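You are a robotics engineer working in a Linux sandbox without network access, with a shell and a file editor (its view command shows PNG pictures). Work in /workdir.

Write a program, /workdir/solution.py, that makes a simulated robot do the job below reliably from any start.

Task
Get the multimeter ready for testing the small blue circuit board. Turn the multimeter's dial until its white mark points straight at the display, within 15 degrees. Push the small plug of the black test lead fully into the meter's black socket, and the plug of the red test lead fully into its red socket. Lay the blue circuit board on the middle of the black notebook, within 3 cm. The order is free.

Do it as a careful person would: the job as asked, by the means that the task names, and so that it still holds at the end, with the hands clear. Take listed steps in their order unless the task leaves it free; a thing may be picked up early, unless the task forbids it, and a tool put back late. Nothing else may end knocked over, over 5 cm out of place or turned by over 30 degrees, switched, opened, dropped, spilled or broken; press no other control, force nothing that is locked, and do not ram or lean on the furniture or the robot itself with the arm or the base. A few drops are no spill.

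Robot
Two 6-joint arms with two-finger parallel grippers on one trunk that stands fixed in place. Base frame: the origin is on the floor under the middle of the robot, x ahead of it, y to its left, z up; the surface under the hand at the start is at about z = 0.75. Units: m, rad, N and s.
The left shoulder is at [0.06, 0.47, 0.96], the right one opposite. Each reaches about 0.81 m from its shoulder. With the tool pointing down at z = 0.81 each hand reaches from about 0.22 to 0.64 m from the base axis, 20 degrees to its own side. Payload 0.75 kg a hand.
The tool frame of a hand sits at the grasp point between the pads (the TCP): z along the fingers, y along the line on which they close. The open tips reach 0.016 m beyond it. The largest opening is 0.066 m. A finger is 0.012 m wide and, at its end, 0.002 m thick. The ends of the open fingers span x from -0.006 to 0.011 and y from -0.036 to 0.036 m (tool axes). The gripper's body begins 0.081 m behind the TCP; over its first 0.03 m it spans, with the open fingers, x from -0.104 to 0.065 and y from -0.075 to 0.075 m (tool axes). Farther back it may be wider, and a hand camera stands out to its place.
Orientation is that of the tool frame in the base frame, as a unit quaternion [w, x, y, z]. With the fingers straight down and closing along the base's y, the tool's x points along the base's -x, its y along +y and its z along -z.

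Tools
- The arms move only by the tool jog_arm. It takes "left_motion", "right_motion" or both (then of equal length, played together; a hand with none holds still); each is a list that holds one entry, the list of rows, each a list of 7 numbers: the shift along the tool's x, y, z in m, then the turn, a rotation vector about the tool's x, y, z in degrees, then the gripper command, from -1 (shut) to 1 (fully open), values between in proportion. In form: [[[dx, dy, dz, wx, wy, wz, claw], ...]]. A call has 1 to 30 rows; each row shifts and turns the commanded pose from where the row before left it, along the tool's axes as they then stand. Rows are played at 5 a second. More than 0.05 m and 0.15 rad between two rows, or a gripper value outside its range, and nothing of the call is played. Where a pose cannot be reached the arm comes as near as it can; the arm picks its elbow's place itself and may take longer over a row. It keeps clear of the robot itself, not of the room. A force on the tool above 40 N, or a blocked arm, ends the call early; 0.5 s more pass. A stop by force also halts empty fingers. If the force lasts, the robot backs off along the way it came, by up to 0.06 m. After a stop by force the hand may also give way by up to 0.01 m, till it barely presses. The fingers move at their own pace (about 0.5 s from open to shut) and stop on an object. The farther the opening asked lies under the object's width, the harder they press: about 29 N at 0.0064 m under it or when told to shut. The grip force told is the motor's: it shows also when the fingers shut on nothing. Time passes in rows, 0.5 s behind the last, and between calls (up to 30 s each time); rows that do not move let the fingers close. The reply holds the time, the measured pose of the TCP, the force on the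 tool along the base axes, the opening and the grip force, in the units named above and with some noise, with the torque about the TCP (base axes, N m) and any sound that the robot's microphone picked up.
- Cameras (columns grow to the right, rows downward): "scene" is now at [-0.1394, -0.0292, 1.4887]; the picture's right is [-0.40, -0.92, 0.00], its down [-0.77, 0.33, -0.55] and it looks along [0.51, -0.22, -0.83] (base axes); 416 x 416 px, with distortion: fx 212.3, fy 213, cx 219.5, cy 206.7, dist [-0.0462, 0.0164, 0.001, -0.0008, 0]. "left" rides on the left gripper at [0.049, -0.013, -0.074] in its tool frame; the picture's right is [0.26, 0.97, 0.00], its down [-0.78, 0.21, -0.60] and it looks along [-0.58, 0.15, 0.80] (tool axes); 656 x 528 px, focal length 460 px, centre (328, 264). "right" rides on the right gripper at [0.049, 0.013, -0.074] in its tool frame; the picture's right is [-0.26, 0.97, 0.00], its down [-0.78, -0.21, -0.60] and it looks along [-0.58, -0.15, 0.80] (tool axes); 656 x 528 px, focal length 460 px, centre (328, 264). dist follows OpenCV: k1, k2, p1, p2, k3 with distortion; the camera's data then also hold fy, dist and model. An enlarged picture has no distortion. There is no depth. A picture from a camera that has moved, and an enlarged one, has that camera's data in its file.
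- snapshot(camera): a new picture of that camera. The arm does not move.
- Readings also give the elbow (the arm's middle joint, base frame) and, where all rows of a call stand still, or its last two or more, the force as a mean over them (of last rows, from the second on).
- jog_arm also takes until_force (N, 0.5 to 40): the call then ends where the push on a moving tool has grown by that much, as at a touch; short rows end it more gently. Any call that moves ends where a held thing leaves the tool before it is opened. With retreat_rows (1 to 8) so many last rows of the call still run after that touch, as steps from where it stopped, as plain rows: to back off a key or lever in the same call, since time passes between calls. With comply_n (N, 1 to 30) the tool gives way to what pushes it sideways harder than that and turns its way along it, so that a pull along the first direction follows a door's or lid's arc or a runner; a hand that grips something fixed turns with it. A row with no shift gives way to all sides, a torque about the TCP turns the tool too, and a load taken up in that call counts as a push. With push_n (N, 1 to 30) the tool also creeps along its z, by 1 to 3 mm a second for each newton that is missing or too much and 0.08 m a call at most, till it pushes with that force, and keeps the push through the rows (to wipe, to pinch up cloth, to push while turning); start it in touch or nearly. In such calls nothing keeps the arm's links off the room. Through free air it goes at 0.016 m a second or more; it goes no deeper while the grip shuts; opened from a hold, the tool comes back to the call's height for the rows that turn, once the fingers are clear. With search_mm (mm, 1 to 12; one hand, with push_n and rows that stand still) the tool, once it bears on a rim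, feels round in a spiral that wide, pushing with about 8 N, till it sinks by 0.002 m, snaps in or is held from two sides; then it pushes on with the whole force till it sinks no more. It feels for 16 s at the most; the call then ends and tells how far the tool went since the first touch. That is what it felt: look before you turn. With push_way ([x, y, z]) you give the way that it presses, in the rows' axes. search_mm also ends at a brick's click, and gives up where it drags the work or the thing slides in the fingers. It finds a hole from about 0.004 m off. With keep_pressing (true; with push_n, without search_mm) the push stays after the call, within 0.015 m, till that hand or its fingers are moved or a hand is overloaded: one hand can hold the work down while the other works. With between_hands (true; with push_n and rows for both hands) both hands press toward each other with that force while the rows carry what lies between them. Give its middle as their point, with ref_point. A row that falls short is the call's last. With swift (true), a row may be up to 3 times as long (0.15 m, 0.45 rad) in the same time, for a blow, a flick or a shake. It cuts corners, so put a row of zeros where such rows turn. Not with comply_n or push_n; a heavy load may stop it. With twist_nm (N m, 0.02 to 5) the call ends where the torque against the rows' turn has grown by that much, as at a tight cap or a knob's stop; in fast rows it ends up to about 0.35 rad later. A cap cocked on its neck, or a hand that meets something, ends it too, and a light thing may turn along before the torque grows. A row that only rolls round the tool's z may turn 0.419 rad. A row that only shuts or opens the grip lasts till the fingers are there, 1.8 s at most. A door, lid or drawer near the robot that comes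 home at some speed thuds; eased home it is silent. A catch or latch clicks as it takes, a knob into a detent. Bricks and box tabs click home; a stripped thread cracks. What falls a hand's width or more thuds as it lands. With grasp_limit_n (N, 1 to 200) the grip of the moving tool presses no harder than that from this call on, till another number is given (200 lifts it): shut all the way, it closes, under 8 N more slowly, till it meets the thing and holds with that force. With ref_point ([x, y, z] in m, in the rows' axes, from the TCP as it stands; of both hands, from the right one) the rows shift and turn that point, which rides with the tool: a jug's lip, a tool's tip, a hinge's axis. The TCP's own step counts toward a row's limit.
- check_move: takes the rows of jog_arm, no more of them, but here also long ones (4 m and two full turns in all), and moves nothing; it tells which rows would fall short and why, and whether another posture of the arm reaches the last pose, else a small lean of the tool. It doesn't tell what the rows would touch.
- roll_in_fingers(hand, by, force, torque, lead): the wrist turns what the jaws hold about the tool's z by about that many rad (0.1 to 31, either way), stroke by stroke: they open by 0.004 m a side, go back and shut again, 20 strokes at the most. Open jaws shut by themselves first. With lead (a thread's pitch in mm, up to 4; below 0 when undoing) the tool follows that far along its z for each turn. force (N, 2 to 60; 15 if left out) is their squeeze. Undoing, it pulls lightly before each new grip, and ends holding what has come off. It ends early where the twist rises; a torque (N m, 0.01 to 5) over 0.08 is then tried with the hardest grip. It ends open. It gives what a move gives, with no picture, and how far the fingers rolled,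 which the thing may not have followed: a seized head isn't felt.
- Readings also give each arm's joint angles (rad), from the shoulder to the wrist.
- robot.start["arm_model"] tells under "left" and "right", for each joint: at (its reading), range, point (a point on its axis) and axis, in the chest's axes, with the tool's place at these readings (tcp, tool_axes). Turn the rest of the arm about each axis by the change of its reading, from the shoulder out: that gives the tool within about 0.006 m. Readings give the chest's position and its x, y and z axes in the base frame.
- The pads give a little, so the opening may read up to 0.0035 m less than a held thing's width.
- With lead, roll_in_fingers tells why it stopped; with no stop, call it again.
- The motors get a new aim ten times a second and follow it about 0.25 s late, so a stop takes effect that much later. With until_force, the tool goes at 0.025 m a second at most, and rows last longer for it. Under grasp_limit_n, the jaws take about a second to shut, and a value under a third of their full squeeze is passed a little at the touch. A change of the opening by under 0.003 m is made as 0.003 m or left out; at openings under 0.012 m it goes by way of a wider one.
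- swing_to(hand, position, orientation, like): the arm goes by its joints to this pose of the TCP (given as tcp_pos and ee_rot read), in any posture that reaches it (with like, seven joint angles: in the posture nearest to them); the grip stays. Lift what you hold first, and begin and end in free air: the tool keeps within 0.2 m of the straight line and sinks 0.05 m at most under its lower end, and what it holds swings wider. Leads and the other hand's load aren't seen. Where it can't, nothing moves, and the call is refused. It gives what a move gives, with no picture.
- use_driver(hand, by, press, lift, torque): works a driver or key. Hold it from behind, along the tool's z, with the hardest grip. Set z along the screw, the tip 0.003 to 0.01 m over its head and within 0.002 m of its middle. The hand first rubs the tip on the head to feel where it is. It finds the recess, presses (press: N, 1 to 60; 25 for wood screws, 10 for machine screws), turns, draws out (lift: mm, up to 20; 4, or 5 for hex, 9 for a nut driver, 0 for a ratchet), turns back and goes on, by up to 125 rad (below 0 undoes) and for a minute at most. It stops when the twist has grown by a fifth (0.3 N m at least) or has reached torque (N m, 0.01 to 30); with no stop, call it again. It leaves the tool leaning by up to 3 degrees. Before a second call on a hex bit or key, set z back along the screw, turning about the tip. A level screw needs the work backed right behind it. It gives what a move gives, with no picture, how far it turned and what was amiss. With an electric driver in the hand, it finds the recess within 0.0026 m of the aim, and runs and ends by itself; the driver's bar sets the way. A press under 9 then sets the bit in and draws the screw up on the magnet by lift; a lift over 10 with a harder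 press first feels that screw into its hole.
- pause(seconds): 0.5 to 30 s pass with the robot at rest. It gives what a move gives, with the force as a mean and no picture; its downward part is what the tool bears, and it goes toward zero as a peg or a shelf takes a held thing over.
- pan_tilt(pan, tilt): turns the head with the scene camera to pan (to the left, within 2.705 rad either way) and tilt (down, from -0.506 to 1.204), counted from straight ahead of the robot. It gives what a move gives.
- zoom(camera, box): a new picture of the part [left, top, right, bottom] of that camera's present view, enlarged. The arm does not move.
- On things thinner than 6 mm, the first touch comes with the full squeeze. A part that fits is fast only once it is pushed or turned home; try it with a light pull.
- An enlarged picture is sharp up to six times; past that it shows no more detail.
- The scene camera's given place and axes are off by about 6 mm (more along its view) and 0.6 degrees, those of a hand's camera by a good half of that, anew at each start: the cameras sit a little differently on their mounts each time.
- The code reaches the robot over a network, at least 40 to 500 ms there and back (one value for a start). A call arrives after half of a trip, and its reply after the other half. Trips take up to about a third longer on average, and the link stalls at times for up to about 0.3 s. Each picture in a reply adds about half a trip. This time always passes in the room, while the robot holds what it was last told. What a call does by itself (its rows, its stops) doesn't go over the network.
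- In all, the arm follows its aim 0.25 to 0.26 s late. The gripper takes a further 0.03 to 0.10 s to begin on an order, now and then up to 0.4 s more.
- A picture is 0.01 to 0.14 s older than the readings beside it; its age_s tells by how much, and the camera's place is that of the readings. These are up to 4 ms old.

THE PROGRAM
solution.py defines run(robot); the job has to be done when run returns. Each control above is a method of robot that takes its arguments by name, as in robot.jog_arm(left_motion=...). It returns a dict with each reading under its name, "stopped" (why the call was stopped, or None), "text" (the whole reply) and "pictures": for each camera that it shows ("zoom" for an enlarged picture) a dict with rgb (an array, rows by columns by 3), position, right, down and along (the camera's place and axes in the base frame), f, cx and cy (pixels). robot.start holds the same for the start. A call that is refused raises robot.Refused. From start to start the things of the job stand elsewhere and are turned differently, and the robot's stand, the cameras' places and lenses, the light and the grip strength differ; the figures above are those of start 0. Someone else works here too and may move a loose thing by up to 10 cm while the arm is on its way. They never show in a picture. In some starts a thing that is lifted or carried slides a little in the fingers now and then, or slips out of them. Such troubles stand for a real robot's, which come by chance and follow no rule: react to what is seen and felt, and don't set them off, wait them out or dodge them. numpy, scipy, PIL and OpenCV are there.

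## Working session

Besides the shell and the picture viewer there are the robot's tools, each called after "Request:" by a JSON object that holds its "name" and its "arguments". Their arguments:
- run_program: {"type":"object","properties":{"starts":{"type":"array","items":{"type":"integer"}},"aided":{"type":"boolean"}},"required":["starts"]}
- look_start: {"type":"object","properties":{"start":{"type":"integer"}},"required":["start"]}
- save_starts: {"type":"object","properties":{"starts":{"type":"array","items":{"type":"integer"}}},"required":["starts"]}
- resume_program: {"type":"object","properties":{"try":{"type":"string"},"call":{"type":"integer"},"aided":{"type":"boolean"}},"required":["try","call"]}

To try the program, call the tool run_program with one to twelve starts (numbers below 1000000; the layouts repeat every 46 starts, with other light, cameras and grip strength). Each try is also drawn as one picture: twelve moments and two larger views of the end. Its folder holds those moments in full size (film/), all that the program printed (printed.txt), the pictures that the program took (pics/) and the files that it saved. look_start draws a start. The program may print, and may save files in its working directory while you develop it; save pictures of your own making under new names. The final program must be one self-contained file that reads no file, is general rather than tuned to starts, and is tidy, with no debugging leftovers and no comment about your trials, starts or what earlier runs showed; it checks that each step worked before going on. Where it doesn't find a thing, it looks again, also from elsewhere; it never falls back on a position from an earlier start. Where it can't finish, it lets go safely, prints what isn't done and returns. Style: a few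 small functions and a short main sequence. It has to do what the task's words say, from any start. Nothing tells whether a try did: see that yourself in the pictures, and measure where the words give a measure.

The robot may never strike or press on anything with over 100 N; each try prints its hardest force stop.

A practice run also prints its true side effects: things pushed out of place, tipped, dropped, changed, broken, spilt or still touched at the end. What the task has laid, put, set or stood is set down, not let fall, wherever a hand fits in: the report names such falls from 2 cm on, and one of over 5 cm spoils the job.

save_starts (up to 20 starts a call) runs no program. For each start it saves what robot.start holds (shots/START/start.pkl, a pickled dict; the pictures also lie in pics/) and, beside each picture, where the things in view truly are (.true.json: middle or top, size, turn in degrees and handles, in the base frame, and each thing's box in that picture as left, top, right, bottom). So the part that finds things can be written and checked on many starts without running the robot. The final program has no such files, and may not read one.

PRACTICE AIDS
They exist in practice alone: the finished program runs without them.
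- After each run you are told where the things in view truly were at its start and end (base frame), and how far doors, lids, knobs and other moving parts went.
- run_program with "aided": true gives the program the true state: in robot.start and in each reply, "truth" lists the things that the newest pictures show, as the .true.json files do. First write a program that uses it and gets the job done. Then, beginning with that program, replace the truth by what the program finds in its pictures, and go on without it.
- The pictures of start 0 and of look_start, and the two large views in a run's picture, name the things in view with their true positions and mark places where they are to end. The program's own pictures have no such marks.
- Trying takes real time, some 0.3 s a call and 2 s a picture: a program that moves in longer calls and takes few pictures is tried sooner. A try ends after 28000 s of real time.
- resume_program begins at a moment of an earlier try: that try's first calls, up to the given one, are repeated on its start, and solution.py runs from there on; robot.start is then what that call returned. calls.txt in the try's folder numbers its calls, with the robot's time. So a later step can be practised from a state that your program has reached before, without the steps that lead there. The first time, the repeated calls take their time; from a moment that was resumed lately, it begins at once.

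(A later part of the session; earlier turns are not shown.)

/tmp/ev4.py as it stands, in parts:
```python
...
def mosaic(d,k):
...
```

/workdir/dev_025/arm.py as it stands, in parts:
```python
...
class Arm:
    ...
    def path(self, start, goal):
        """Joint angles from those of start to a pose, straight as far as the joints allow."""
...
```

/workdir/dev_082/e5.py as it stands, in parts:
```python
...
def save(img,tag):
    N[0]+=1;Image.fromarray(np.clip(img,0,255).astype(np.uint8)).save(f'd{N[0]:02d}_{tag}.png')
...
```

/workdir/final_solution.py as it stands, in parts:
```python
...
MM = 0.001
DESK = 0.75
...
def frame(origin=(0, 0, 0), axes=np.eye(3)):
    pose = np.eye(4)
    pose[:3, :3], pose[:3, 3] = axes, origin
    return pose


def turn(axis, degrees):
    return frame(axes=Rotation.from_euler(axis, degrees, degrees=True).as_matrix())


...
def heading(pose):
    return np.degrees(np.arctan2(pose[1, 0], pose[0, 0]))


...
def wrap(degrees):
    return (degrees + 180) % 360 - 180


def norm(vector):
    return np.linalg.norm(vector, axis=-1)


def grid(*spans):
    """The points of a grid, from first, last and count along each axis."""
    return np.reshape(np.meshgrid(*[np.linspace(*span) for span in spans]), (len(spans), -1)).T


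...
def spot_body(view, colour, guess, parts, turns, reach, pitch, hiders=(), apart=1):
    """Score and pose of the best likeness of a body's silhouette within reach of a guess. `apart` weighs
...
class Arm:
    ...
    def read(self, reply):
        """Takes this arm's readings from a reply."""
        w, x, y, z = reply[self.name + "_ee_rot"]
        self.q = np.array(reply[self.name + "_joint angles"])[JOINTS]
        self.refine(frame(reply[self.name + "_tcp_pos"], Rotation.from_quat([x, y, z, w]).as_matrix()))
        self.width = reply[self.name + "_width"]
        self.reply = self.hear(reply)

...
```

View /workdir/pics/m.png

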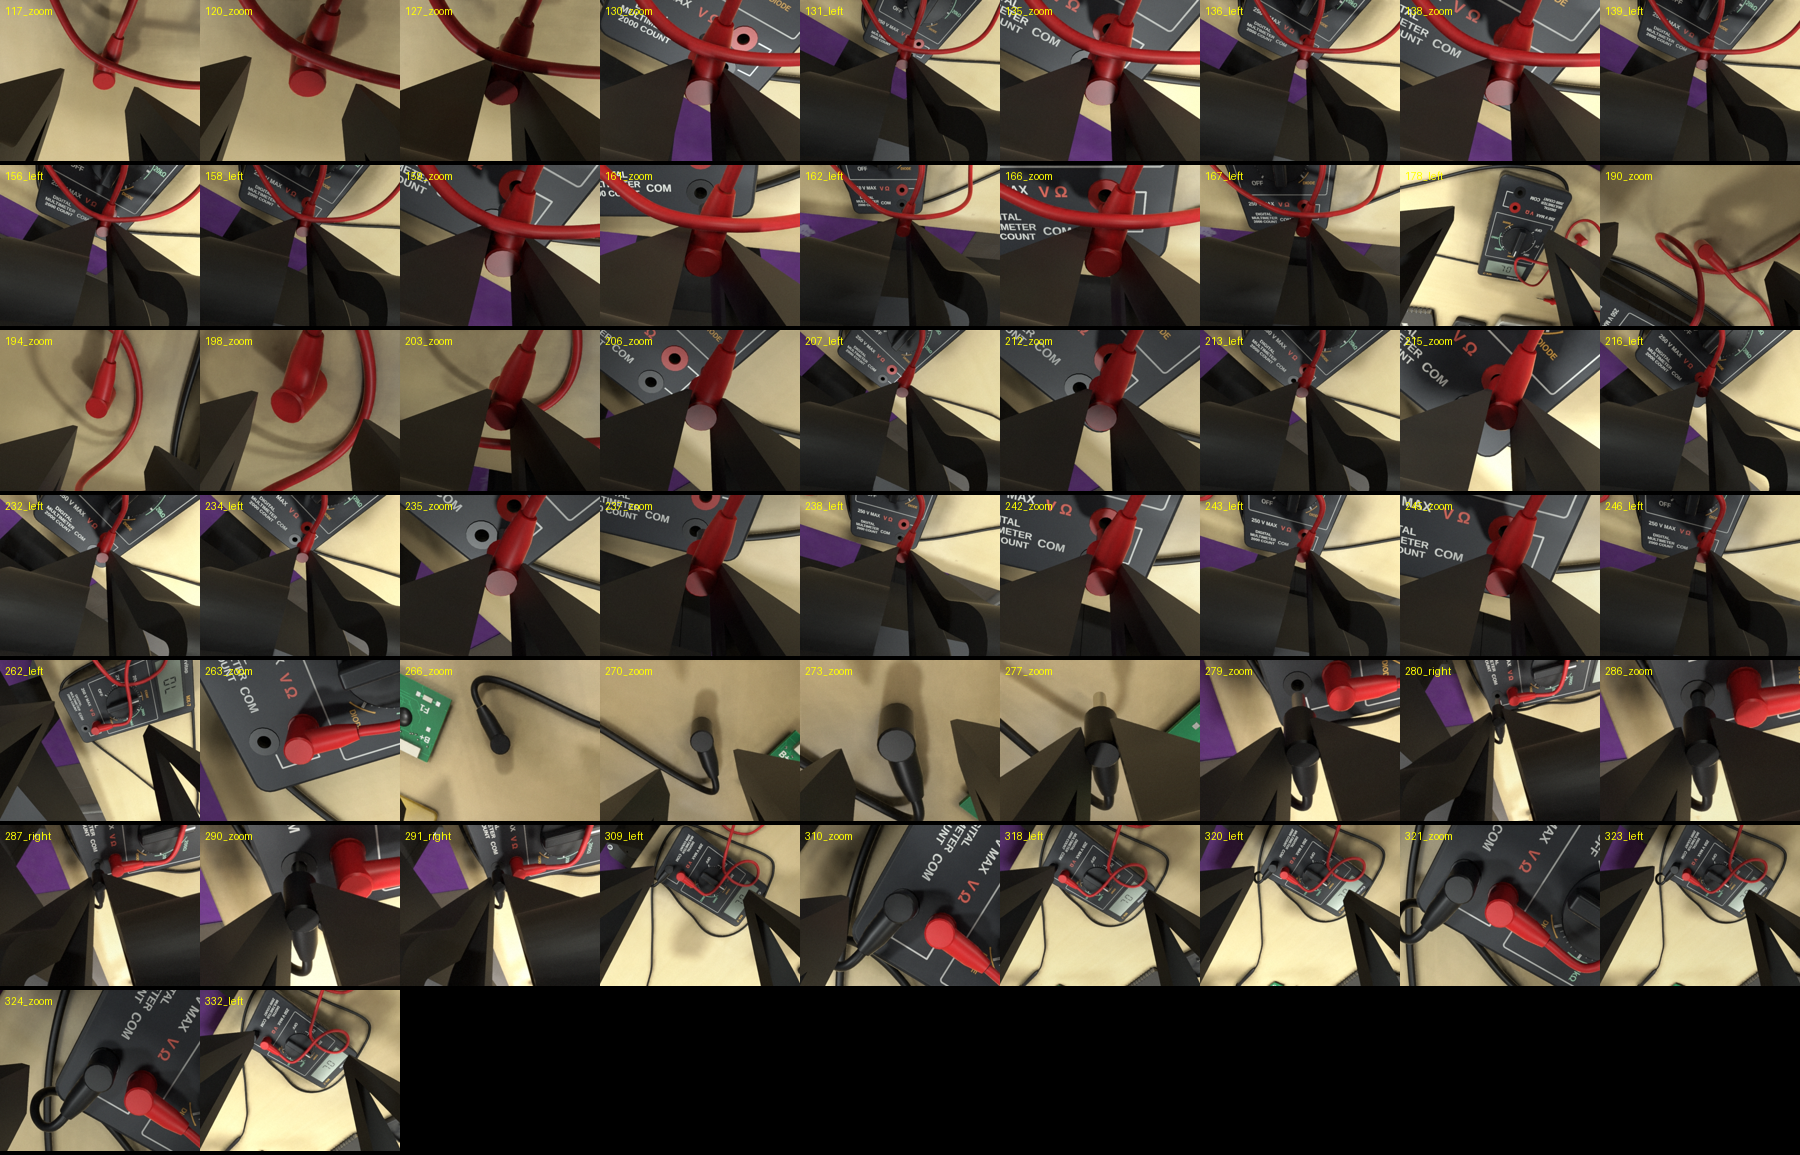

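View /workdir/pics/m2.png

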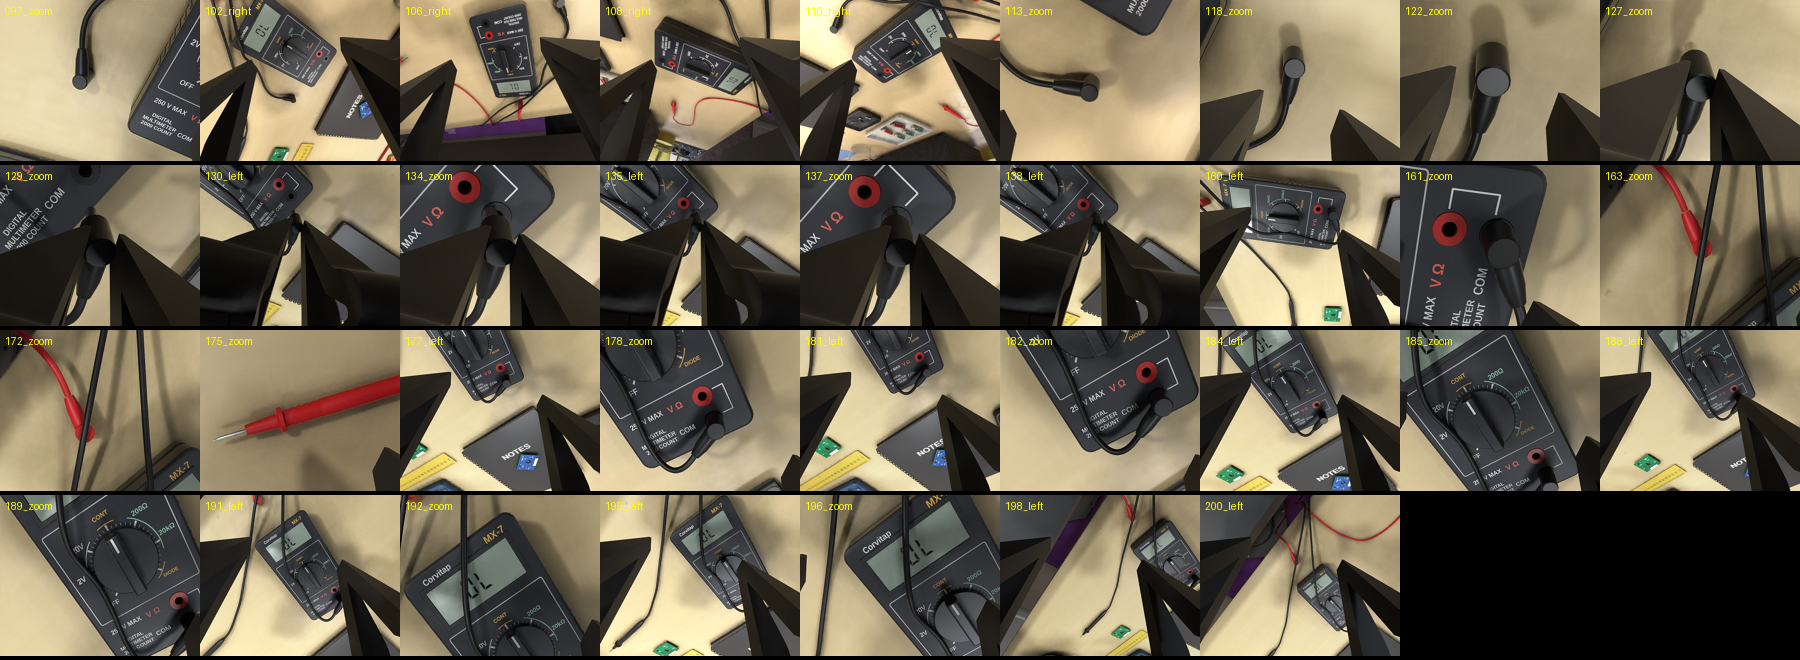

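Request:
{"name": "run_program", "arguments": {"starts": [242,243,244,245,246,247,248,249,250,251,252]}}

```text
start 242: the program ran to its end; ended at 356 s after 199 calls; force stops 0; side effects: none; picture: runs/086_start242/film.png
truly, at the start (base frame, m): range dial middle [0.442, -0.011, 0.78], turned to 45.0 degrees (shut 0.0, open 270.0); test lead plug middle [0.391, -0.122, 0.757], turned 53.0 degrees; multimeter middle [0.442, -0.007, 0.763], turned -1.0 degrees; test lead plug middle [0.297, 0.095, 0.757], turned 104.0 degrees; salvaged circuit board middle [0.435, -0.119, 0.754], turned 0.0 degrees; notebook middle [0.64, -0.118, 0.756], turned 94.0 degrees; test probe middle [0.342, -0.26, 0.755], turned -90.0 degrees; spare circuit board middle [0.42, -0.24, 0.754], turned -90.0 degrees; test lead middle [0.351, 0.17, 0.752]; test lead middle [0.323, -0.005, 0.753]; test probe middle [0.402, 0.19, 0.755], turned -90.0 degrees; ruler middle [0.476, -0.36, 0.751], turned -90.0 degrees; small battery middle [0.511, 0.196, 0.759], turned -87.0 degrees; small battery middle [0.529, 0.138, 0.759], turned -78.0 degrees; glass fuse middle [0.542, -0.303, 0.757], turned -98.0 degrees; case screw middle [0.552, 0.057, 0.756], turned 50.0 degrees
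truly, at the end (base frame, m): range dial middle [0.444, -0.016, 0.78], turned to 135.0 degrees (shut 0.0, open 270.0); test lead plug middle [0.455, -0.069, 0.784], turned 60.0 degrees; multimeter middle [0.444, -0.012, 0.763], turned -1.0 degrees; test lead plug middle [0.455, -0.045, 0.784], turned -64.0 degrees; salvaged circuit board middle [0.643, -0.114, 0.767], turned 31.0 degrees; notebook middle [0.639, -0.119, 0.756], turned 94.0 degrees; test probe middle [0.342, -0.26, 0.755], turned -90.0 degrees; steel parts dish middle [0.35, -0.48, 0.771], turned -90.0 degrees; test probe middle [0.402, 0.19, 0.755], turned -90.0 degrees; spare circuit board middle [0.42, -0.24, 0.754], turned -90.0 degrees; test lead middle [0.369, 0.165, 0.756]; ruler middle [0.476, -0.36, 0.751], turned -90.0 degrees; small battery middle [0.511, 0.196, 0.759], turned -87.0 degrees; glass fuse middle [0.542, -0.303, 0.757], turned -98.0 degrees; small battery middle [0.545, 0.195, 0.759], turned -91.0 degrees; test lead middle [0.338, -0.001, 0.754]
truly, parts that move: range dial turns from 0 (shut) to 270 (open) degrees: 45 at the start, 44.6 to 136.2 on the way, 135 at the end
All done.

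start 243: the program ran to its end; ended at 412 s after 228 calls; force stops 0; side effects: none; picture: runs/086_start243/film.png
truly, at the start (base frame, m): range dial middle [0.417, -0.006, 0.78], turned to 45.0 degrees (shut 0.0, open 270.0); multimeter middle [0.416, -0.002, 0.763], turned 12.0 degrees; test lead plug middle [0.34, 0.117, 0.757], turned -165.0 degrees; salvaged circuit board middle [0.401, -0.131, 0.754], turned 86.0 degrees; notebook middle [0.626, -0.076, 0.756], turned 14.0 degrees; test probe middle [0.398, 0.24, 0.755], turned -90.0 degrees; test lead middle [0.417, 0.245, 0.753]; small battery middle [0.529, 0.188, 0.759], turned -78.0 degrees; small battery middle [0.511, 0.246, 0.759], turned -87.0 degrees; case screw middle [0.552, 0.108, 0.756], turned 50.0 degrees; small battery middle [0.545, 0.245, 0.759], turned -91.0 degrees; battery tray middle [0.56, 0.22, 0.758], turned -88.0 degrees; small battery middle [0.574, 0.189, 0.759], turned -98.0 degrees; case screw middle [0.566, 0.097, 0.756], turned -50.0 degrees; case screw middle [0.579, 0.106, 0.756], turned 5.0 degrees; screw tray middle [0.575, 0.1, 0.756], turned -94.0 degrees
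truly, at the end (base frame, m): range dial middle [0.416, -0.011, 0.78], turned to 135.0 degrees (shut 0.0, open 270.0); test lead plug middle [0.437, -0.059, 0.784], turned 43.0 degrees; multimeter middle [0.415, -0.007, 0.763], turned 13.0 degrees; test lead plug middle [0.435, -0.036, 0.784], turned -62.0 degrees; salvaged circuit board middle [0.618, -0.079, 0.767], turned 35.0 degrees; notebook middle [0.625, -0.076, 0.756], turned 14.0 degrees; steel parts dish middle [0.35, -0.43, 0.771], turned -90.0 degrees; test probe middle [0.326, -0.189, 0.756], turned -64.0 degrees; test probe middle [0.398, 0.24, 0.755], turned -90.0 degrees; test lead middle [0.423, 0.23, 0.756]; spare circuit board middle [0.42, -0.19, 0.754], turned -90.0 degrees; ruler middle [0.476, -0.31, 0.751], turned -90.0 degrees; small battery middle [0.511, 0.246, 0.759], turned -87.0 degrees; power resistor middle [0.536, -0.358, 0.758], turned -84.0 degrees; small battery middle [0.545, 0.245, 0.759], turned -91.0 degrees; glass fuse middle [0.542, -0.252, 0.757], turned -98.0 degrees
truly, parts that move: range dial turns from 0 (shut) to 270 (open) degrees: 45 at the start, 45 to 136.1 on the way, 135 at the end
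All done.

start 244: the program ran to its end; ended at 387 s after 195 calls; force stops 0; side effects: none; picture: runs/086_start244/film.png
truly, at the start (base frame, m): range dial middle [0.351, 0.092, 0.78], turned to 45.0 degrees (shut 0.0, open 270.0); multimeter middle [0.351, 0.096, 0.763], turned 7.0 degrees; salvaged circuit board middle [0.249, -0.098, 0.754], turned -24.0 degrees; notebook middle [0.583, -0.069, 0.756], turned -91.0 degrees; small battery middle [0.461, 0.246, 0.759], turned -87.0 degrees; spare circuit board middle [0.37, -0.19, 0.754], turned -90.0 degrees; small battery middle [0.479, 0.188, 0.759], turned -78.0 degrees; test probe middle [0.351, 0.24, 0.756], turned -90.0 degrees; small battery middle [0.495, 0.245, 0.759], turned -91.0 degrees; test probe middle [0.292, -0.21, 0.755], turned -90.0 degrees; battery tray middle [0.51, 0.22, 0.758], turned -88.0 degrees; small battery middle [0.524, 0.189, 0.759], turned -98.0 degrees; small battery middle [0.529, 0.245, 0.759], turned -95.0 degrees; glass fuse middle [0.492, -0.253, 0.757], turned -98.0 degrees; case screw middle [0.502, 0.107, 0.756], turned 50.0 degrees; ruler middle [0.426, -0.31, 0.751], turned -90.0 degrees
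truly, at the end (base frame, m): range dial middle [0.352, 0.092, 0.78], turned to 135.0 degrees (shut 0.0, open 270.0); test lead plug middle [0.367, 0.044, 0.784], turned 22.0 degrees; multimeter middle [0.351, 0.096, 0.763], turned 8.0 degrees; test lead plug middle [0.369, 0.066, 0.784], turned -83.0 degrees; salvaged circuit board middle [0.587, -0.069, 0.767], turned -144.0 degrees; notebook middle [0.583, -0.069, 0.756], turned -91.0 degrees; steel parts dish middle [0.3, -0.43, 0.771], turned -90.0 degrees; test probe middle [0.351, 0.24, 0.756], turned -90.0 degrees; test probe middle [0.294, -0.168, 0.755], turned -95.0 degrees; test lead middle [0.291, 0.142, 0.757]; spare circuit board middle [0.37, -0.19, 0.754], turned -90.0 degrees; ruler middle [0.426, -0.31, 0.751], turned -90.0 degrees; small battery middle [0.461, 0.246, 0.759], turned -87.0 degrees; power resistor middle [0.486, -0.358, 0.758], turned -84.0 degrees; glass fuse middle [0.492, -0.253, 0.757], turned -98.0 degrees; small battery middle [0.495, 0.245, 0.759], turned -91.0 degrees
truly, parts that move: range dial turns from 0 (shut) to 270 (open) degrees: 45 at the start, 44.7 to 135.2 on the way, 135 at the end; computer power button slides from 0 (shut) to 2 (open) mm: -0 at the start, -0 to -0 on the way, -0 at the end
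All done.

start 245: the program ran to its end; ended at 341 s after 196 calls; force stops 0; side effects: none; picture: runs/086_start245/film.png
truly, at the start (base frame, m): range dial middle [0.39, 0.098, 0.78], turned to 45.0 degrees (shut 0.0, open 270.0); test lead plug middle [0.39, -0.032, 0.757], turned -31.0 degrees; multimeter middle [0.391, 0.094, 0.763], turned -172.0 degrees; test lead plug middle [0.303, -0.027, 0.757], turned -122.0 degrees; salvaged circuit board middle [0.401, -0.128, 0.754], turned 135.0 degrees; notebook middle [0.619, -0.065, 0.756], turned 1.0 degrees; test lead middle [0.345, 0.168, 0.755]; test probe middle [0.402, 0.24, 0.755], turned -90.0 degrees; test lead middle [0.249, 0.017, 0.723]; small battery middle [0.529, 0.188, 0.759], turned -78.0 degrees; case screw middle [0.552, 0.108, 0.756], turned 50.0 degrees; small battery middle [0.511, 0.246, 0.759], turned -87.0 degrees; case screw middle [0.566, 0.097, 0.756], turned -50.0 degrees; screw tray middle [0.575, 0.1, 0.756], turned -94.0 degrees; case screw middle [0.579, 0.106, 0.756], turned 5.0 degrees; test probe middle [0.342, -0.21, 0.755], turned -89.0 degrees
truly, at the end (base frame, m): range dial middle [0.39, 0.096, 0.78], turned to 135.0 degrees (shut 0.0, open 270.0); test lead plug middle [0.369, 0.147, 0.784], turned -65.0 degrees; multimeter middle [0.391, 0.092, 0.763], turned -173.0 degrees; test lead plug middle [0.373, 0.122, 0.784], turned 91.0 degrees; salvaged circuit board middle [0.616, -0.067, 0.767], turned 125.0 degrees; notebook middle [0.619, -0.065, 0.756], turned 1.0 degrees; steel parts dish middle [0.35, -0.43, 0.771], turned -90.0 degrees; test lead middle [0.332, 0.19, 0.756]; test probe middle [0.342, -0.21, 0.755], turned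 -89.0 degrees; test probe middle [0.402, 0.24, 0.755], turned -90.0 degrees; spare circuit board middle [0.42, -0.19, 0.754], turned -90.0 degrees; ruler middle [0.476, -0.31, 0.751], turned -90.0 degrees; small battery middle [0.511, 0.246, 0.759], turned -87.0 degrees; power resistor middle [0.536, -0.358, 0.758], turned -84.0 degrees; glass fuse middle [0.542, -0.252, 0.757], turned -98.0 degrees; small battery middle [0.545, 0.245, 0.759], turned -91.0 degrees
truly, parts that move: range dial turns from 0 (shut) to 270 (open) degrees: 45 at the start, 43.7 to 135.3 on the way, 135 at the end
All done.

start 246: the program ran to its end; ended at 444 s after 221 calls; force stops 0; side effects: none; picture: runs/086_start246/film.png
truly, at the start (base frame, m): range dial middle [0.456, 0.066, 0.78], turned to 45.0 degrees (shut 0.0, open 270.0); multimeter middle [0.457, 0.07, 0.763], turned -21.0 degrees; test lead plug middle [0.36, 0.056, 0.757], turned 179.0 degrees; salvaged circuit board middle [0.448, -0.077, 0.754], turned 137.0 degrees; notebook middle [0.632, -0.077, 0.756], turned -1.0 degrees; test lead middle [0.413, 0.198, 0.759]; test probe middle [0.391, -0.21, 0.756], turned -90.0 degrees; test probe middle [0.452, 0.24, 0.755], turned -90.0 degrees; spare circuit board middle [0.47, -0.19, 0.754], turned -90.0 degrees; small battery middle [0.579, 0.188, 0.759], turned -78.0 degrees; small battery middle [0.561, 0.246, 0.759], turned -87.0 degrees; case screw middle [0.602, 0.107, 0.756], turned 50.0 degrees; test lead middle [0.272, -0.046, 0.681]; case screw middle [0.616, 0.097, 0.756], turned -50.0 degrees; screw tray middle [0.625, 0.1, 0.756], turned -94.0 degrees; case screw middle [0.629, 0.106, 0.756], turned 5.0 degrees
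truly, at the end (base frame, m): range dial middle [0.454, 0.063, 0.78], turned to 135.0 degrees (shut 0.0, open 270.0); test lead plug middle [0.447, 0.008, 0.784], turned 54.0 degrees; multimeter middle [0.456, 0.067, 0.763], turned -20.0 degrees; test lead plug middle [0.452, 0.031, 0.784], turned -52.0 degrees; salvaged circuit board middle [0.624, -0.078, 0.767], turned 124.0 degrees; notebook middle [0.632, -0.077, 0.756], turned -1.0 degrees; steel parts dish middle [0.4, -0.43, 0.771], turned -90.0 degrees; test probe middle [0.392, -0.21, 0.755], turned -89.0 degrees; test lead middle [0.42, 0.199, 0.762]; test probe middle [0.452, 0.24, 0.755], turned -90.0 degrees; spare circuit board middle [0.47, -0.19, 0.754], turned -90.0 degrees; ruler middle [0.526, -0.31, 0.751], turned -90.0 degrees; small battery middle [0.561, 0.246, 0.759], turned -87.0 degrees; test lead middle [0.297, -0.039, 0.715]; small battery middle [0.595, 0.245, 0.759], turned -91.0 degrees; small battery middle [0.579, 0.188, 0.759], turned -78.0 degrees
truly, parts that move: range dial turns from 0 (shut) to 270 (open) degrees: 45 at the start, 45 to 135 on the way, 135 at the end
All done.

start 247: the program ran to its end; ended at 432 s after 214 calls; force stops 0; side effects: none; picture: runs/086_start247/film.png
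truly, at the start (base frame, m): range dial middle [0.376, -0.046, 0.78], turned to 45.0 degrees (shut 0.0, open 270.0); multimeter middle [0.377, -0.042, 0.763], turned -12.0 degrees; salvaged circuit board middle [0.385, -0.175, 0.754], turned -126.0 degrees; notebook middle [0.603, -0.114, 0.756], turned 174.0 degrees; ruler middle [0.426, -0.36, 0.751], turned -90.0 degrees; spare circuit board middle [0.37, -0.24, 0.754], turned -90.0 degrees; glass fuse middle [0.492, -0.303, 0.757], turned -98.0 degrees; test probe middle [0.292, -0.26, 0.755], turned -89.0 degrees; power resistor middle [0.486, -0.408, 0.758], turned -84.0 degrees; test lead middle [0.242, 0.12, 0.748]; blown fuse middle [0.532, -0.304, 0.757], turned -88.0 degrees; parts tray middle [0.535, -0.37, 0.758], turned -92.0 degrees; power resistor middle [0.53, -0.41, 0.758], turned -89.0 degrees; steel parts dish middle [0.3, -0.48, 0.771], turned -90.0 degrees; glass fuse middle [0.572, -0.305, 0.757], turned -78.0 degrees; test probe middle [0.348, 0.19, 0.755], turned -91.0 degrees
truly, at the end (base frame, m): range dial middle [0.375, -0.049, 0.78], turned to 135.0 degrees (shut 0.0, open 270.0); test lead plug middle [0.378, -0.104, 0.784], turned 65.0 degrees; multimeter middle [0.376, -0.045, 0.763], turned -10.0 degrees; test lead plug middle [0.379, -0.082, 0.784], turned -36.0 degrees; salvaged circuit board middle [0.596, -0.109, 0.767], turned -145.0 degrees; notebook middle [0.603, -0.114, 0.756], turned 174.0 degrees; test probe middle [0.292, -0.26, 0.755], turned -91.0 degrees; spare circuit board middle [0.37, -0.24, 0.754], turned -90.0 degrees; test probe middle [0.348, 0.19, 0.755], turned -91.0 degrees; steel parts dish middle [0.3, -0.48, 0.771], turned -90.0 degrees;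 ruler middle [0.426, -0.36, 0.751], turned -90.0 degrees; test lead middle [0.276, 0.101, 0.756]; glass fuse middle [0.492, -0.303, 0.757], turned -98.0 degrees; small battery middle [0.461, 0.196, 0.759], turned -87.0 degrees; power resistor middle [0.486, -0.408, 0.758], turned -84.0 degrees; test lead middle [0.209, -0.077, 0.736]
truly, parts that move: range dial turns from 0 (shut) to 270 (open) degrees: 45 at the start, 44.5 to 135 on the way, 135 at the end
All done.

start 248: the program ran to its end; ended at 345 s after 216 calls; force stops 0; side effects: none; picture: runs/086_start248/film.png
truly, at the start (base frame, m): range dial middle [0.363, 0.082, 0.78], turned to 45.0 degrees (shut 0.0, open 270.0); multimeter middle [0.361, 0.085, 0.763], turned 33.0 degrees; salvaged circuit board middle [0.377, -0.037, 0.754], turned -62.0 degrees; notebook middle [0.579, -0.075, 0.756], turned 91.0 degrees; spare circuit board middle [0.37, -0.14, 0.754], turned -90.0 degrees; test lead middle [0.327, 0.288, 0.758]; test probe middle [0.291, -0.16, 0.756], turned -90.0 degrees; test probe middle [0.352, 0.29, 0.755], turned -90.0 degrees; small battery middle [0.479, 0.238, 0.759], turned -78.0 degrees; case screw middle [0.502, 0.158, 0.756], turned 50.0 degrees; small battery middle [0.461, 0.296, 0.759], turned -87.0 degrees; case screw middle [0.516, 0.147, 0.756], turned -50.0 degrees; case screw middle [0.529, 0.156, 0.756], turned 5.0 degrees; screw tray middle [0.525, 0.15, 0.756], turned -94.0 degrees; glass fuse middle [0.492, -0.202, 0.757], turned -98.0 degrees; small battery middle [0.524, 0.239, 0.759], turned -98.0 degrees
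truly, at the end (base frame, m): range dial middle [0.365, 0.08, 0.78], turned to 135.0 degrees (shut 0.0, open 270.0); test lead plug middle [0.401, 0.042, 0.784], turned 76.0 degrees; multimeter middle [0.362, 0.084, 0.763], turned 33.0 degrees; test lead plug middle [0.392, 0.064, 0.784], turned -58.0 degrees; salvaged circuit board middle [0.578, -0.074, 0.767], turned -51.0 degrees; notebook middle [0.579, -0.075, 0.756], turned 91.0 degrees; steel parts dish middle [0.3, -0.38, 0.771], turned -90.0 degrees; test lead middle [0.338, 0.281, 0.76]; test probe middle [0.352, 0.29, 0.755], turned -90.0 degrees; test probe middle [0.292, -0.16, 0.756], turned -90.0 degrees; ruler middle [0.426, -0.26, 0.751], turned -90.0 degrees; small battery middle [0.461, 0.296, 0.759], turned -87.0 degrees; spare circuit board middle [0.37, -0.14, 0.754], turned -90.0 degrees; small battery middle [0.479, 0.238, 0.759], turned -78.0 degrees; power resistor middle [0.486, -0.308, 0.758], turned -84.0 degrees; small battery middle [0.495, 0.295, 0.759], turned -91.0 degrees
truly, parts that move: range dial turns from 0 (shut) to 270 (open) degrees: 45 at the start, 45 to 135.4 on the way, 135 at the end
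Trouble: the blue board is not where it was seen.
All done.

start 249: the program ran to its end; ended at 449 s after 254 calls; force stops 0; side effects: none; picture: runs/086_start249/film.png
truly, at the start (base frame, m): range dial middle [0.36, 0.087, 0.78], turned to 45.0 degrees (shut 0.0, open 270.0); multimeter middle [0.359, 0.083, 0.763], turned 162.0 degrees; test lead plug middle [0.383, 0.192, 0.757], turned 154.0 degrees; salvaged circuit board middle [0.358, -0.103, 0.754], turned 160.0 degrees; notebook middle [0.593, -0.118, 0.756], turned -86.0 degrees; test probe middle [0.348, 0.24, 0.755], turned -90.0 degrees; test lead middle [0.369, 0.25, 0.757]; small battery middle [0.479, 0.188, 0.759], turned -78.0 degrees; small battery middle [0.461, 0.246, 0.759], turned -87.0 degrees; case screw middle [0.502, 0.108, 0.756], turned 50.0 degrees; test probe middle [0.291, -0.21, 0.756], turned -90.0 degrees; small battery middle [0.495, 0.245, 0.759], turned -91.0 degrees; small battery middle [0.524, 0.189, 0.759], turned -98.0 degrees; case screw middle [0.516, 0.097, 0.756], turned -50.0 degrees; battery tray middle [0.51, 0.22, 0.758], turned -88.0 degrees; spare circuit board middle [0.37, -0.19, 0.754], turned -90.0 degrees
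truly, at the end (base frame, m): range dial middle [0.361, 0.088, 0.78], turned to 135.0 degrees (shut 0.0, open 270.0); test lead plug middle [0.368, 0.142, 0.784], turned -137.0 degrees; multimeter middle [0.359, 0.084, 0.763], turned 160.0 degrees; test lead plug middle [0.364, 0.122, 0.784], turned 146.0 degrees; salvaged circuit board middle [0.591, -0.123, 0.767], turned 123.0 degrees; notebook middle [0.593, -0.118, 0.756], turned -86.0 degrees; steel parts dish middle [0.3, -0.43, 0.771], turned -90.0 degrees; test probe middle [0.348, 0.24, 0.755], turned -90.0 degrees; test probe middle [0.291, -0.21, 0.756], turned -90.0 degrees; test lead middle [0.365, 0.21, 0.763]; ruler middle [0.426, -0.31, 0.751], turned -90.0 degrees; spare circuit board middle [0.37, -0.19, 0.754], turned -90.0 degrees; small battery middle [0.461, 0.246, 0.759], turned -87.0 degrees; power resistor middle [0.486, -0.358, 0.758], turned -84.0 degrees; small battery middle [0.495, 0.245, 0.759], turned -91.0 degrees; glass fuse middle [0.492, -0.252, 0.757], turned -98.0 degrees
truly, parts that move: range dial turns from 0 (shut) to 270 (open) degrees: 45 at the start, 44.7 to 135.3 on the way, 135 at the end
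All done.

start 250: the program ran to its end; ended at 351 s after 195 calls; force stops 0; side effects: none; picture: runs/086_start250/film.png
truly, at the start (base frame, m): range dial middle [0.276, 0.112, 0.78], turned to 45.0 degrees (shut 0.0, open 270.0); test lead plug middle [0.375, -0.009, 0.758], turned 84.0 degrees; multimeter middle [0.277, 0.108, 0.763], turned -159.0 degrees; salvaged circuit board middle [0.362, -0.249, 0.754], turned -135.0 degrees; notebook middle [0.594, -0.07, 0.756], turned -169.0 degrees; spare circuit board middle [0.37, -0.19, 0.754], turned -90.0 degrees; test probe middle [0.292, -0.21, 0.755], turned -90.0 degrees; glass fuse middle [0.492, -0.253, 0.757], turned -98.0 degrees; ruler middle [0.426, -0.31, 0.751], turned -90.0 degrees; blown fuse middle [0.532, -0.254, 0.757], turned -88.0 degrees; test lead middle [0.377, 0.138, 0.752]; power resistor middle [0.486, -0.358, 0.758], turned -84.0 degrees; glass fuse middle [0.572, -0.255, 0.757], turned -78.0 degrees; test lead middle [0.252, 0.053, 0.752]; parts tray middle [0.535, -0.32, 0.758], turned -92.0 degrees; test probe middle [0.349, 0.24, 0.756], turned -90.0 degrees
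truly, at the end (base frame, m): range dial middle [0.277, 0.108, 0.78], turned to 135.0 degrees (shut 0.0, open 270.0); test lead plug middle [0.251, 0.149, 0.784], turned -157.0 degrees; multimeter middle [0.279, 0.104, 0.763], turned -158.0 degrees; test lead plug middle [0.254, 0.129, 0.784], turned 111.0 degrees; salvaged circuit board middle [0.587, -0.065, 0.767], turned -53.0 degrees; notebook middle [0.594, -0.07, 0.756], turned -169.0 degrees; steel parts dish middle [0.3, -0.43, 0.771], turned -90.0 degrees; test probe middle [0.349, 0.24, 0.756], turned -90.0 degrees; test probe middle [0.292, -0.21, 0.755], turned -90.0 degrees; spare circuit board middle [0.37, -0.19, 0.754], turned -90.0 degrees; ruler middle [0.426, -0.31, 0.751], turned -90.0 degrees; test lead middle [0.35, 0.161, 0.757]; small battery middle [0.461, 0.246, 0.759], turned -87.0 degrees; power resistor middle [0.486, -0.358, 0.758], turned -84.0 degrees; test lead middle [0.245, 0.076, 0.757]; glass fuse middle [0.492, -0.253, 0.757], turned -98.0 degrees
truly, parts that move: range dial turns from 0 (shut) to 270 (open) degrees: 45 at the start, 44.3 to 135.3 on the way, 135 at the end
All done.

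start 251: the program ran to its end; ended at 426 s after 219 calls; force stops 0; side effects: none; picture: runs/086_start251/film.png
truly, at the start (base frame, m): range dial middle [0.417, 0.073, 0.78], turned to 45.0 degrees (shut 0.0, open 270.0); multimeter middle [0.42, 0.075, 0.763], turned -56.0 degrees; salvaged circuit board middle [0.389, -0.053, 0.754], turned 73.0 degrees; notebook middle [0.591, -0.012, 0.756], turned -5.0 degrees; spare circuit board middle [0.42, -0.14, 0.754], turned -90.0 degrees; test probe middle [0.34, -0.16, 0.756], turned -90.0 degrees; ruler middle [0.476, -0.26, 0.751], turned -90.0 degrees; glass fuse middle [0.542, -0.203, 0.757], turned -98.0 degrees; test probe middle [0.398, 0.29, 0.755], turned -90.0 degrees; blown fuse middle [0.582, -0.204, 0.757], turned -88.0 degrees; test lead middle [0.29, 0.294, 0.737]; small battery middle [0.529, 0.238, 0.759], turned -78.0 degrees; small battery middle [0.511, 0.296, 0.759], turned -87.0 degrees; test lead middle [0.268, 0.059, 0.753]; power resistor middle [0.536, -0.308, 0.758], turned -84.0 degrees; case screw middle [0.552, 0.157, 0.756], turned 50.0 degrees
truly, at the end (base frame, m): range dial middle [0.414, 0.074, 0.78], turned to 135.0 degrees (shut 0.0, open 270.0); test lead plug middle [0.379, 0.03, 0.784], turned 53.0 degrees; multimeter middle [0.417, 0.076, 0.763], turned -55.0 degrees; test lead plug middle [0.397, 0.038, 0.784], turned 117.0 degrees; salvaged circuit board middle [0.586, -0.013, 0.767], turned 42.0 degrees; notebook middle [0.591, -0.012, 0.756], turned -5.0 degrees; steel parts dish middle [0.35, -0.38, 0.771], turned -90.0 degrees; test lead middle [0.333, 0.243, 0.757]; test probe middle [0.398, 0.29, 0.755], turned -90.0 degrees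; test probe middle [0.339, -0.16, 0.756], turned -85.0 degrees; ruler middle [0.476, -0.26, 0.751], turned -90.0 degrees; spare circuit board middle [0.42, -0.14, 0.754], turned -90.0 degrees; test lead middle [0.28, 0.062, 0.755]; small battery middle [0.511, 0.296, 0.759], turned -87.0 degrees; power resistor middle [0.536, -0.308, 0.758], turned -84.0 degrees; small battery middle [0.529, 0.238, 0.759], turned -78.0 degrees
truly, parts that move: range dial turns from 0 (shut) to 270 (open) degrees: 45 at the start, 44.2 to 135.2 on the way, 135 at the end
All done.

start 252: the program ran to its end; ended at 422 s after 225 calls; force stops 0; side effects: none; picture: runs/086_start252/film.png
truly, at the start (base frame, m): range dial middle [0.351, 0.105, 0.78], turned to 45.0 degrees (shut 0.0, open 270.0); multimeter middle [0.355, 0.104, 0.763], turned -99.0 degrees; test lead plug middle [0.355, -0.009, 0.757], turned -165.0 degrees; salvaged circuit board middle [0.351, -0.103, 0.754], turned 71.0 degrees; notebook middle [0.626, -0.069, 0.756], turned 89.0 degrees; test probe middle [0.391, -0.21, 0.756], turned -90.0 degrees; spare circuit board middle [0.47, -0.19, 0.754], turned -90.0 degrees; ruler middle [0.526, -0.31, 0.751], turned -90.0 degrees; steel parts dish middle [0.4, -0.43, 0.771], turned -90.0 degrees; glass fuse middle [0.592, -0.253, 0.757], turned -98.0 degrees; test lead middle [0.271, -0.098, 0.674]; power resistor middle [0.586, -0.358, 0.758], turned -84.0 degrees; blown fuse middle [0.632, -0.254, 0.757], turned -88.0 degrees; test lead middle [0.435, 0.177, 0.753]; parts tray middle [0.635, -0.32, 0.758], turned -92.0 degrees; power resistor middle [0.63, -0.36, 0.758], turned -89.0 degrees
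truly, at the end (base frame, m): range dial middle [0.346, 0.105, 0.78], turned to 135.0 degrees (shut 0.0, open 270.0); test lead plug middle [0.291, 0.098, 0.784], turned -7.0 degrees; multimeter middle [0.35, 0.105, 0.763], turned -97.0 degrees; test lead plug middle [0.315, 0.092, 0.784], turned 147.0 degrees; salvaged circuit board middle [0.617, -0.068, 0.767], turned 37.0 degrees; notebook middle [0.625, -0.07, 0.756], turned 89.0 degrees; steel parts dish middle [0.4, -0.43, 0.771], turned -90.0 degrees; test probe middle [0.39, -0.21, 0.756], turned -90.0 degrees; test probe middle [0.452, 0.24, 0.755], turned -90.0 degrees; test lead middle [0.421, 0.185, 0.755]; spare circuit board middle [0.47, -0.19, 0.754], turned -90.0 degrees; ruler middle [0.526, -0.31, 0.751], turned -90.0 degrees; small battery middle [0.561, 0.246, 0.759], turned -87.0 degrees; power resistor middle [0.586, -0.358, 0.758], turned -84.0 degrees; glass fuse middle [0.592, -0.253, 0.757], turned -98.0 degrees; small battery middle [0.595, 0.245, 0.759], turned -91.0 degrees
truly, parts that move: range dial turns from 0 (shut) to 270 (open) degrees: 45 at the start, 44 to 135.1 on the way, 135 at the end
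All done.
```

```bash
cd /workdir; cmp solution.py runs/086_start252/solution.py && echo same; python3 - <<'E'
import json,glob,os
from PIL import Image,ImageDraw
W=330
rows=[]
for run in ('086_start243','086_start244'):
    S=[int(os.path.basename(p)[:3]) for p in sorted(glob.glob(f'runs/{run}/pics/*_scene.png'))][1:]
    print(run,S)
    rows.append([f'runs/{run}/pics/{k+3:03d}_zoom.png' for k in S])
C=max(map(len,rows))
M=Image.new('RGB',(C*W,2*W))
for r,row in enumerate(rows):
    for c,p in enumerate(row):
        im=Image.open(p).convert('RGB').resize((W,W));ImageDraw.Draw(im).text((5,5),p[14:17]+' '+os.path.basename(p)[:3],fill=(255,255,0));M.paste(im,(c*W,r*W))
M.save('pics/m.png');print(M.size)
E
```

```text
same
086_start243 [5, 47, 80, 85, 107, 245, 259]
086_start244 [5, 49, 72, 82, 184, 208, 223]
(2310, 660)
```

View /workdir/pics/m.png

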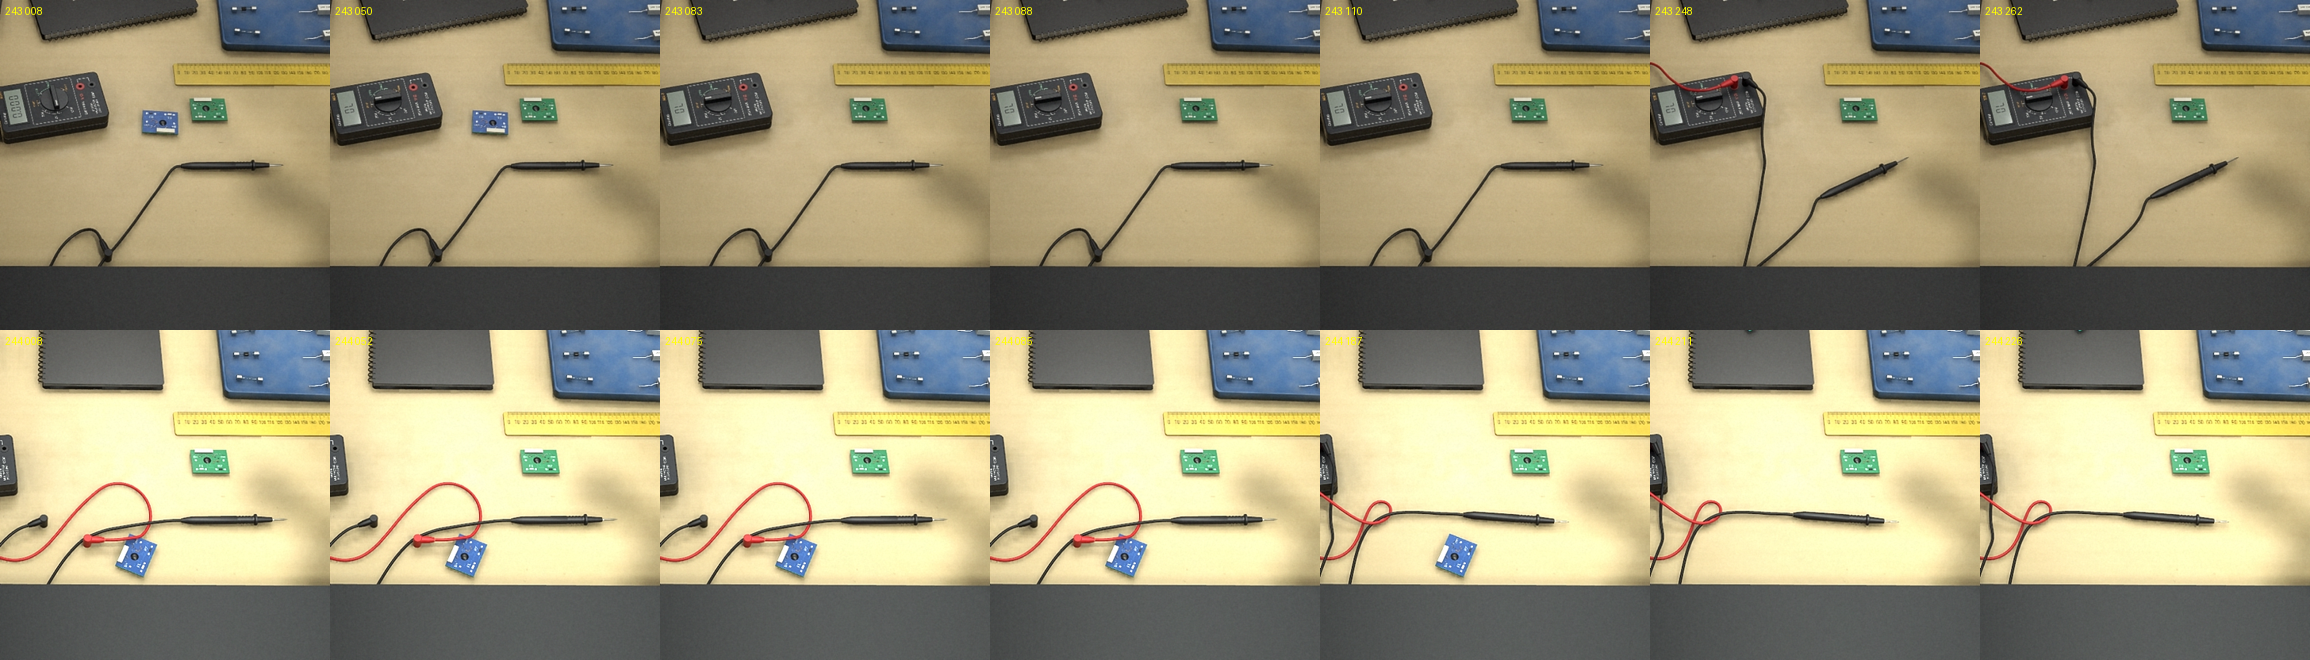

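```bash
cd /workdir && cat > /tmp/ev7.py <<'E'
exec(open('/tmp/ev4.py').read().split("if __name__")[0])
PROBE=[grid((-0.045,0.045,2),(-0.004,0.004,2),(0.002,0.009,2))]
def probe(v,colour,guess,reach,yaws):
    return spot_body(v,colour,guess,PROBE,[turn('z',y) for y in yaws],reach,1.5*MM,(),1.5)
R=[]
for run in sorted(glob.glob('runs/07[0-9]_*')+glob.glob('runs/08[0-6]_*')):
    ks=[int(os.path.basename(p)[:3]) for p in sorted(glob.glob(run+'/pics/*_scene.png'))][1:]
    if len(ks)<3: continue
    try: a,b=mosaic(run+'/pics',ks[0]),mosaic(run+'/pics',ks[-1])
    except Exception as e: continue
    for colour,y in (('black',-0.23),('red',0.22)):
        s0,p0=probe(a,colour,frame([0.36,y,DESK]),(0.085,0.09),(90,))
        s1,p1=probe(b,colour,frame(p0[:3,3]),0.07,range(40,141,4))
        R.append((round(norm((p1-p0)[:2,3])*1e3),round(abs(wrap(heading(p1)-90))),run[5:],colour,round(s0,2),round(s1,2)))
print(len(R)//2)
for r in sorted(R,key=lambda r:-max(r[0]/50,r[1]/30))[:16]: print(*r)
E
python3 /tmp/ev7.py
```

```text
120
82 2 076_start154 red 0.24 0.41
82 2 086_start246 red 0.26 0.48
79 10 071_start54 black 0.12 0.65
76 2 084_start83 red 0.27 0.75
17 38 072_start109 black 0.66 0.75
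57 2 074_start121 black 0.6 0.67
44 2 072_start108 red 0.23 0.74
44 2 073_start108 red 0.23 0.74
44 6 086_start244 black 0.54 0.57
27 26 086_start243 black 0.63 0.64
42 6 076_start152 black 0.62 0.67
42 10 081_start44 black 0.7 0.66
41 6 074_start106 black 0.58 0.63
41 2 078_start108 red 0.23 0.74
39 2 086_start252 red 0.38 0.71
25 2 085_start238 black 0.51 0.61
```

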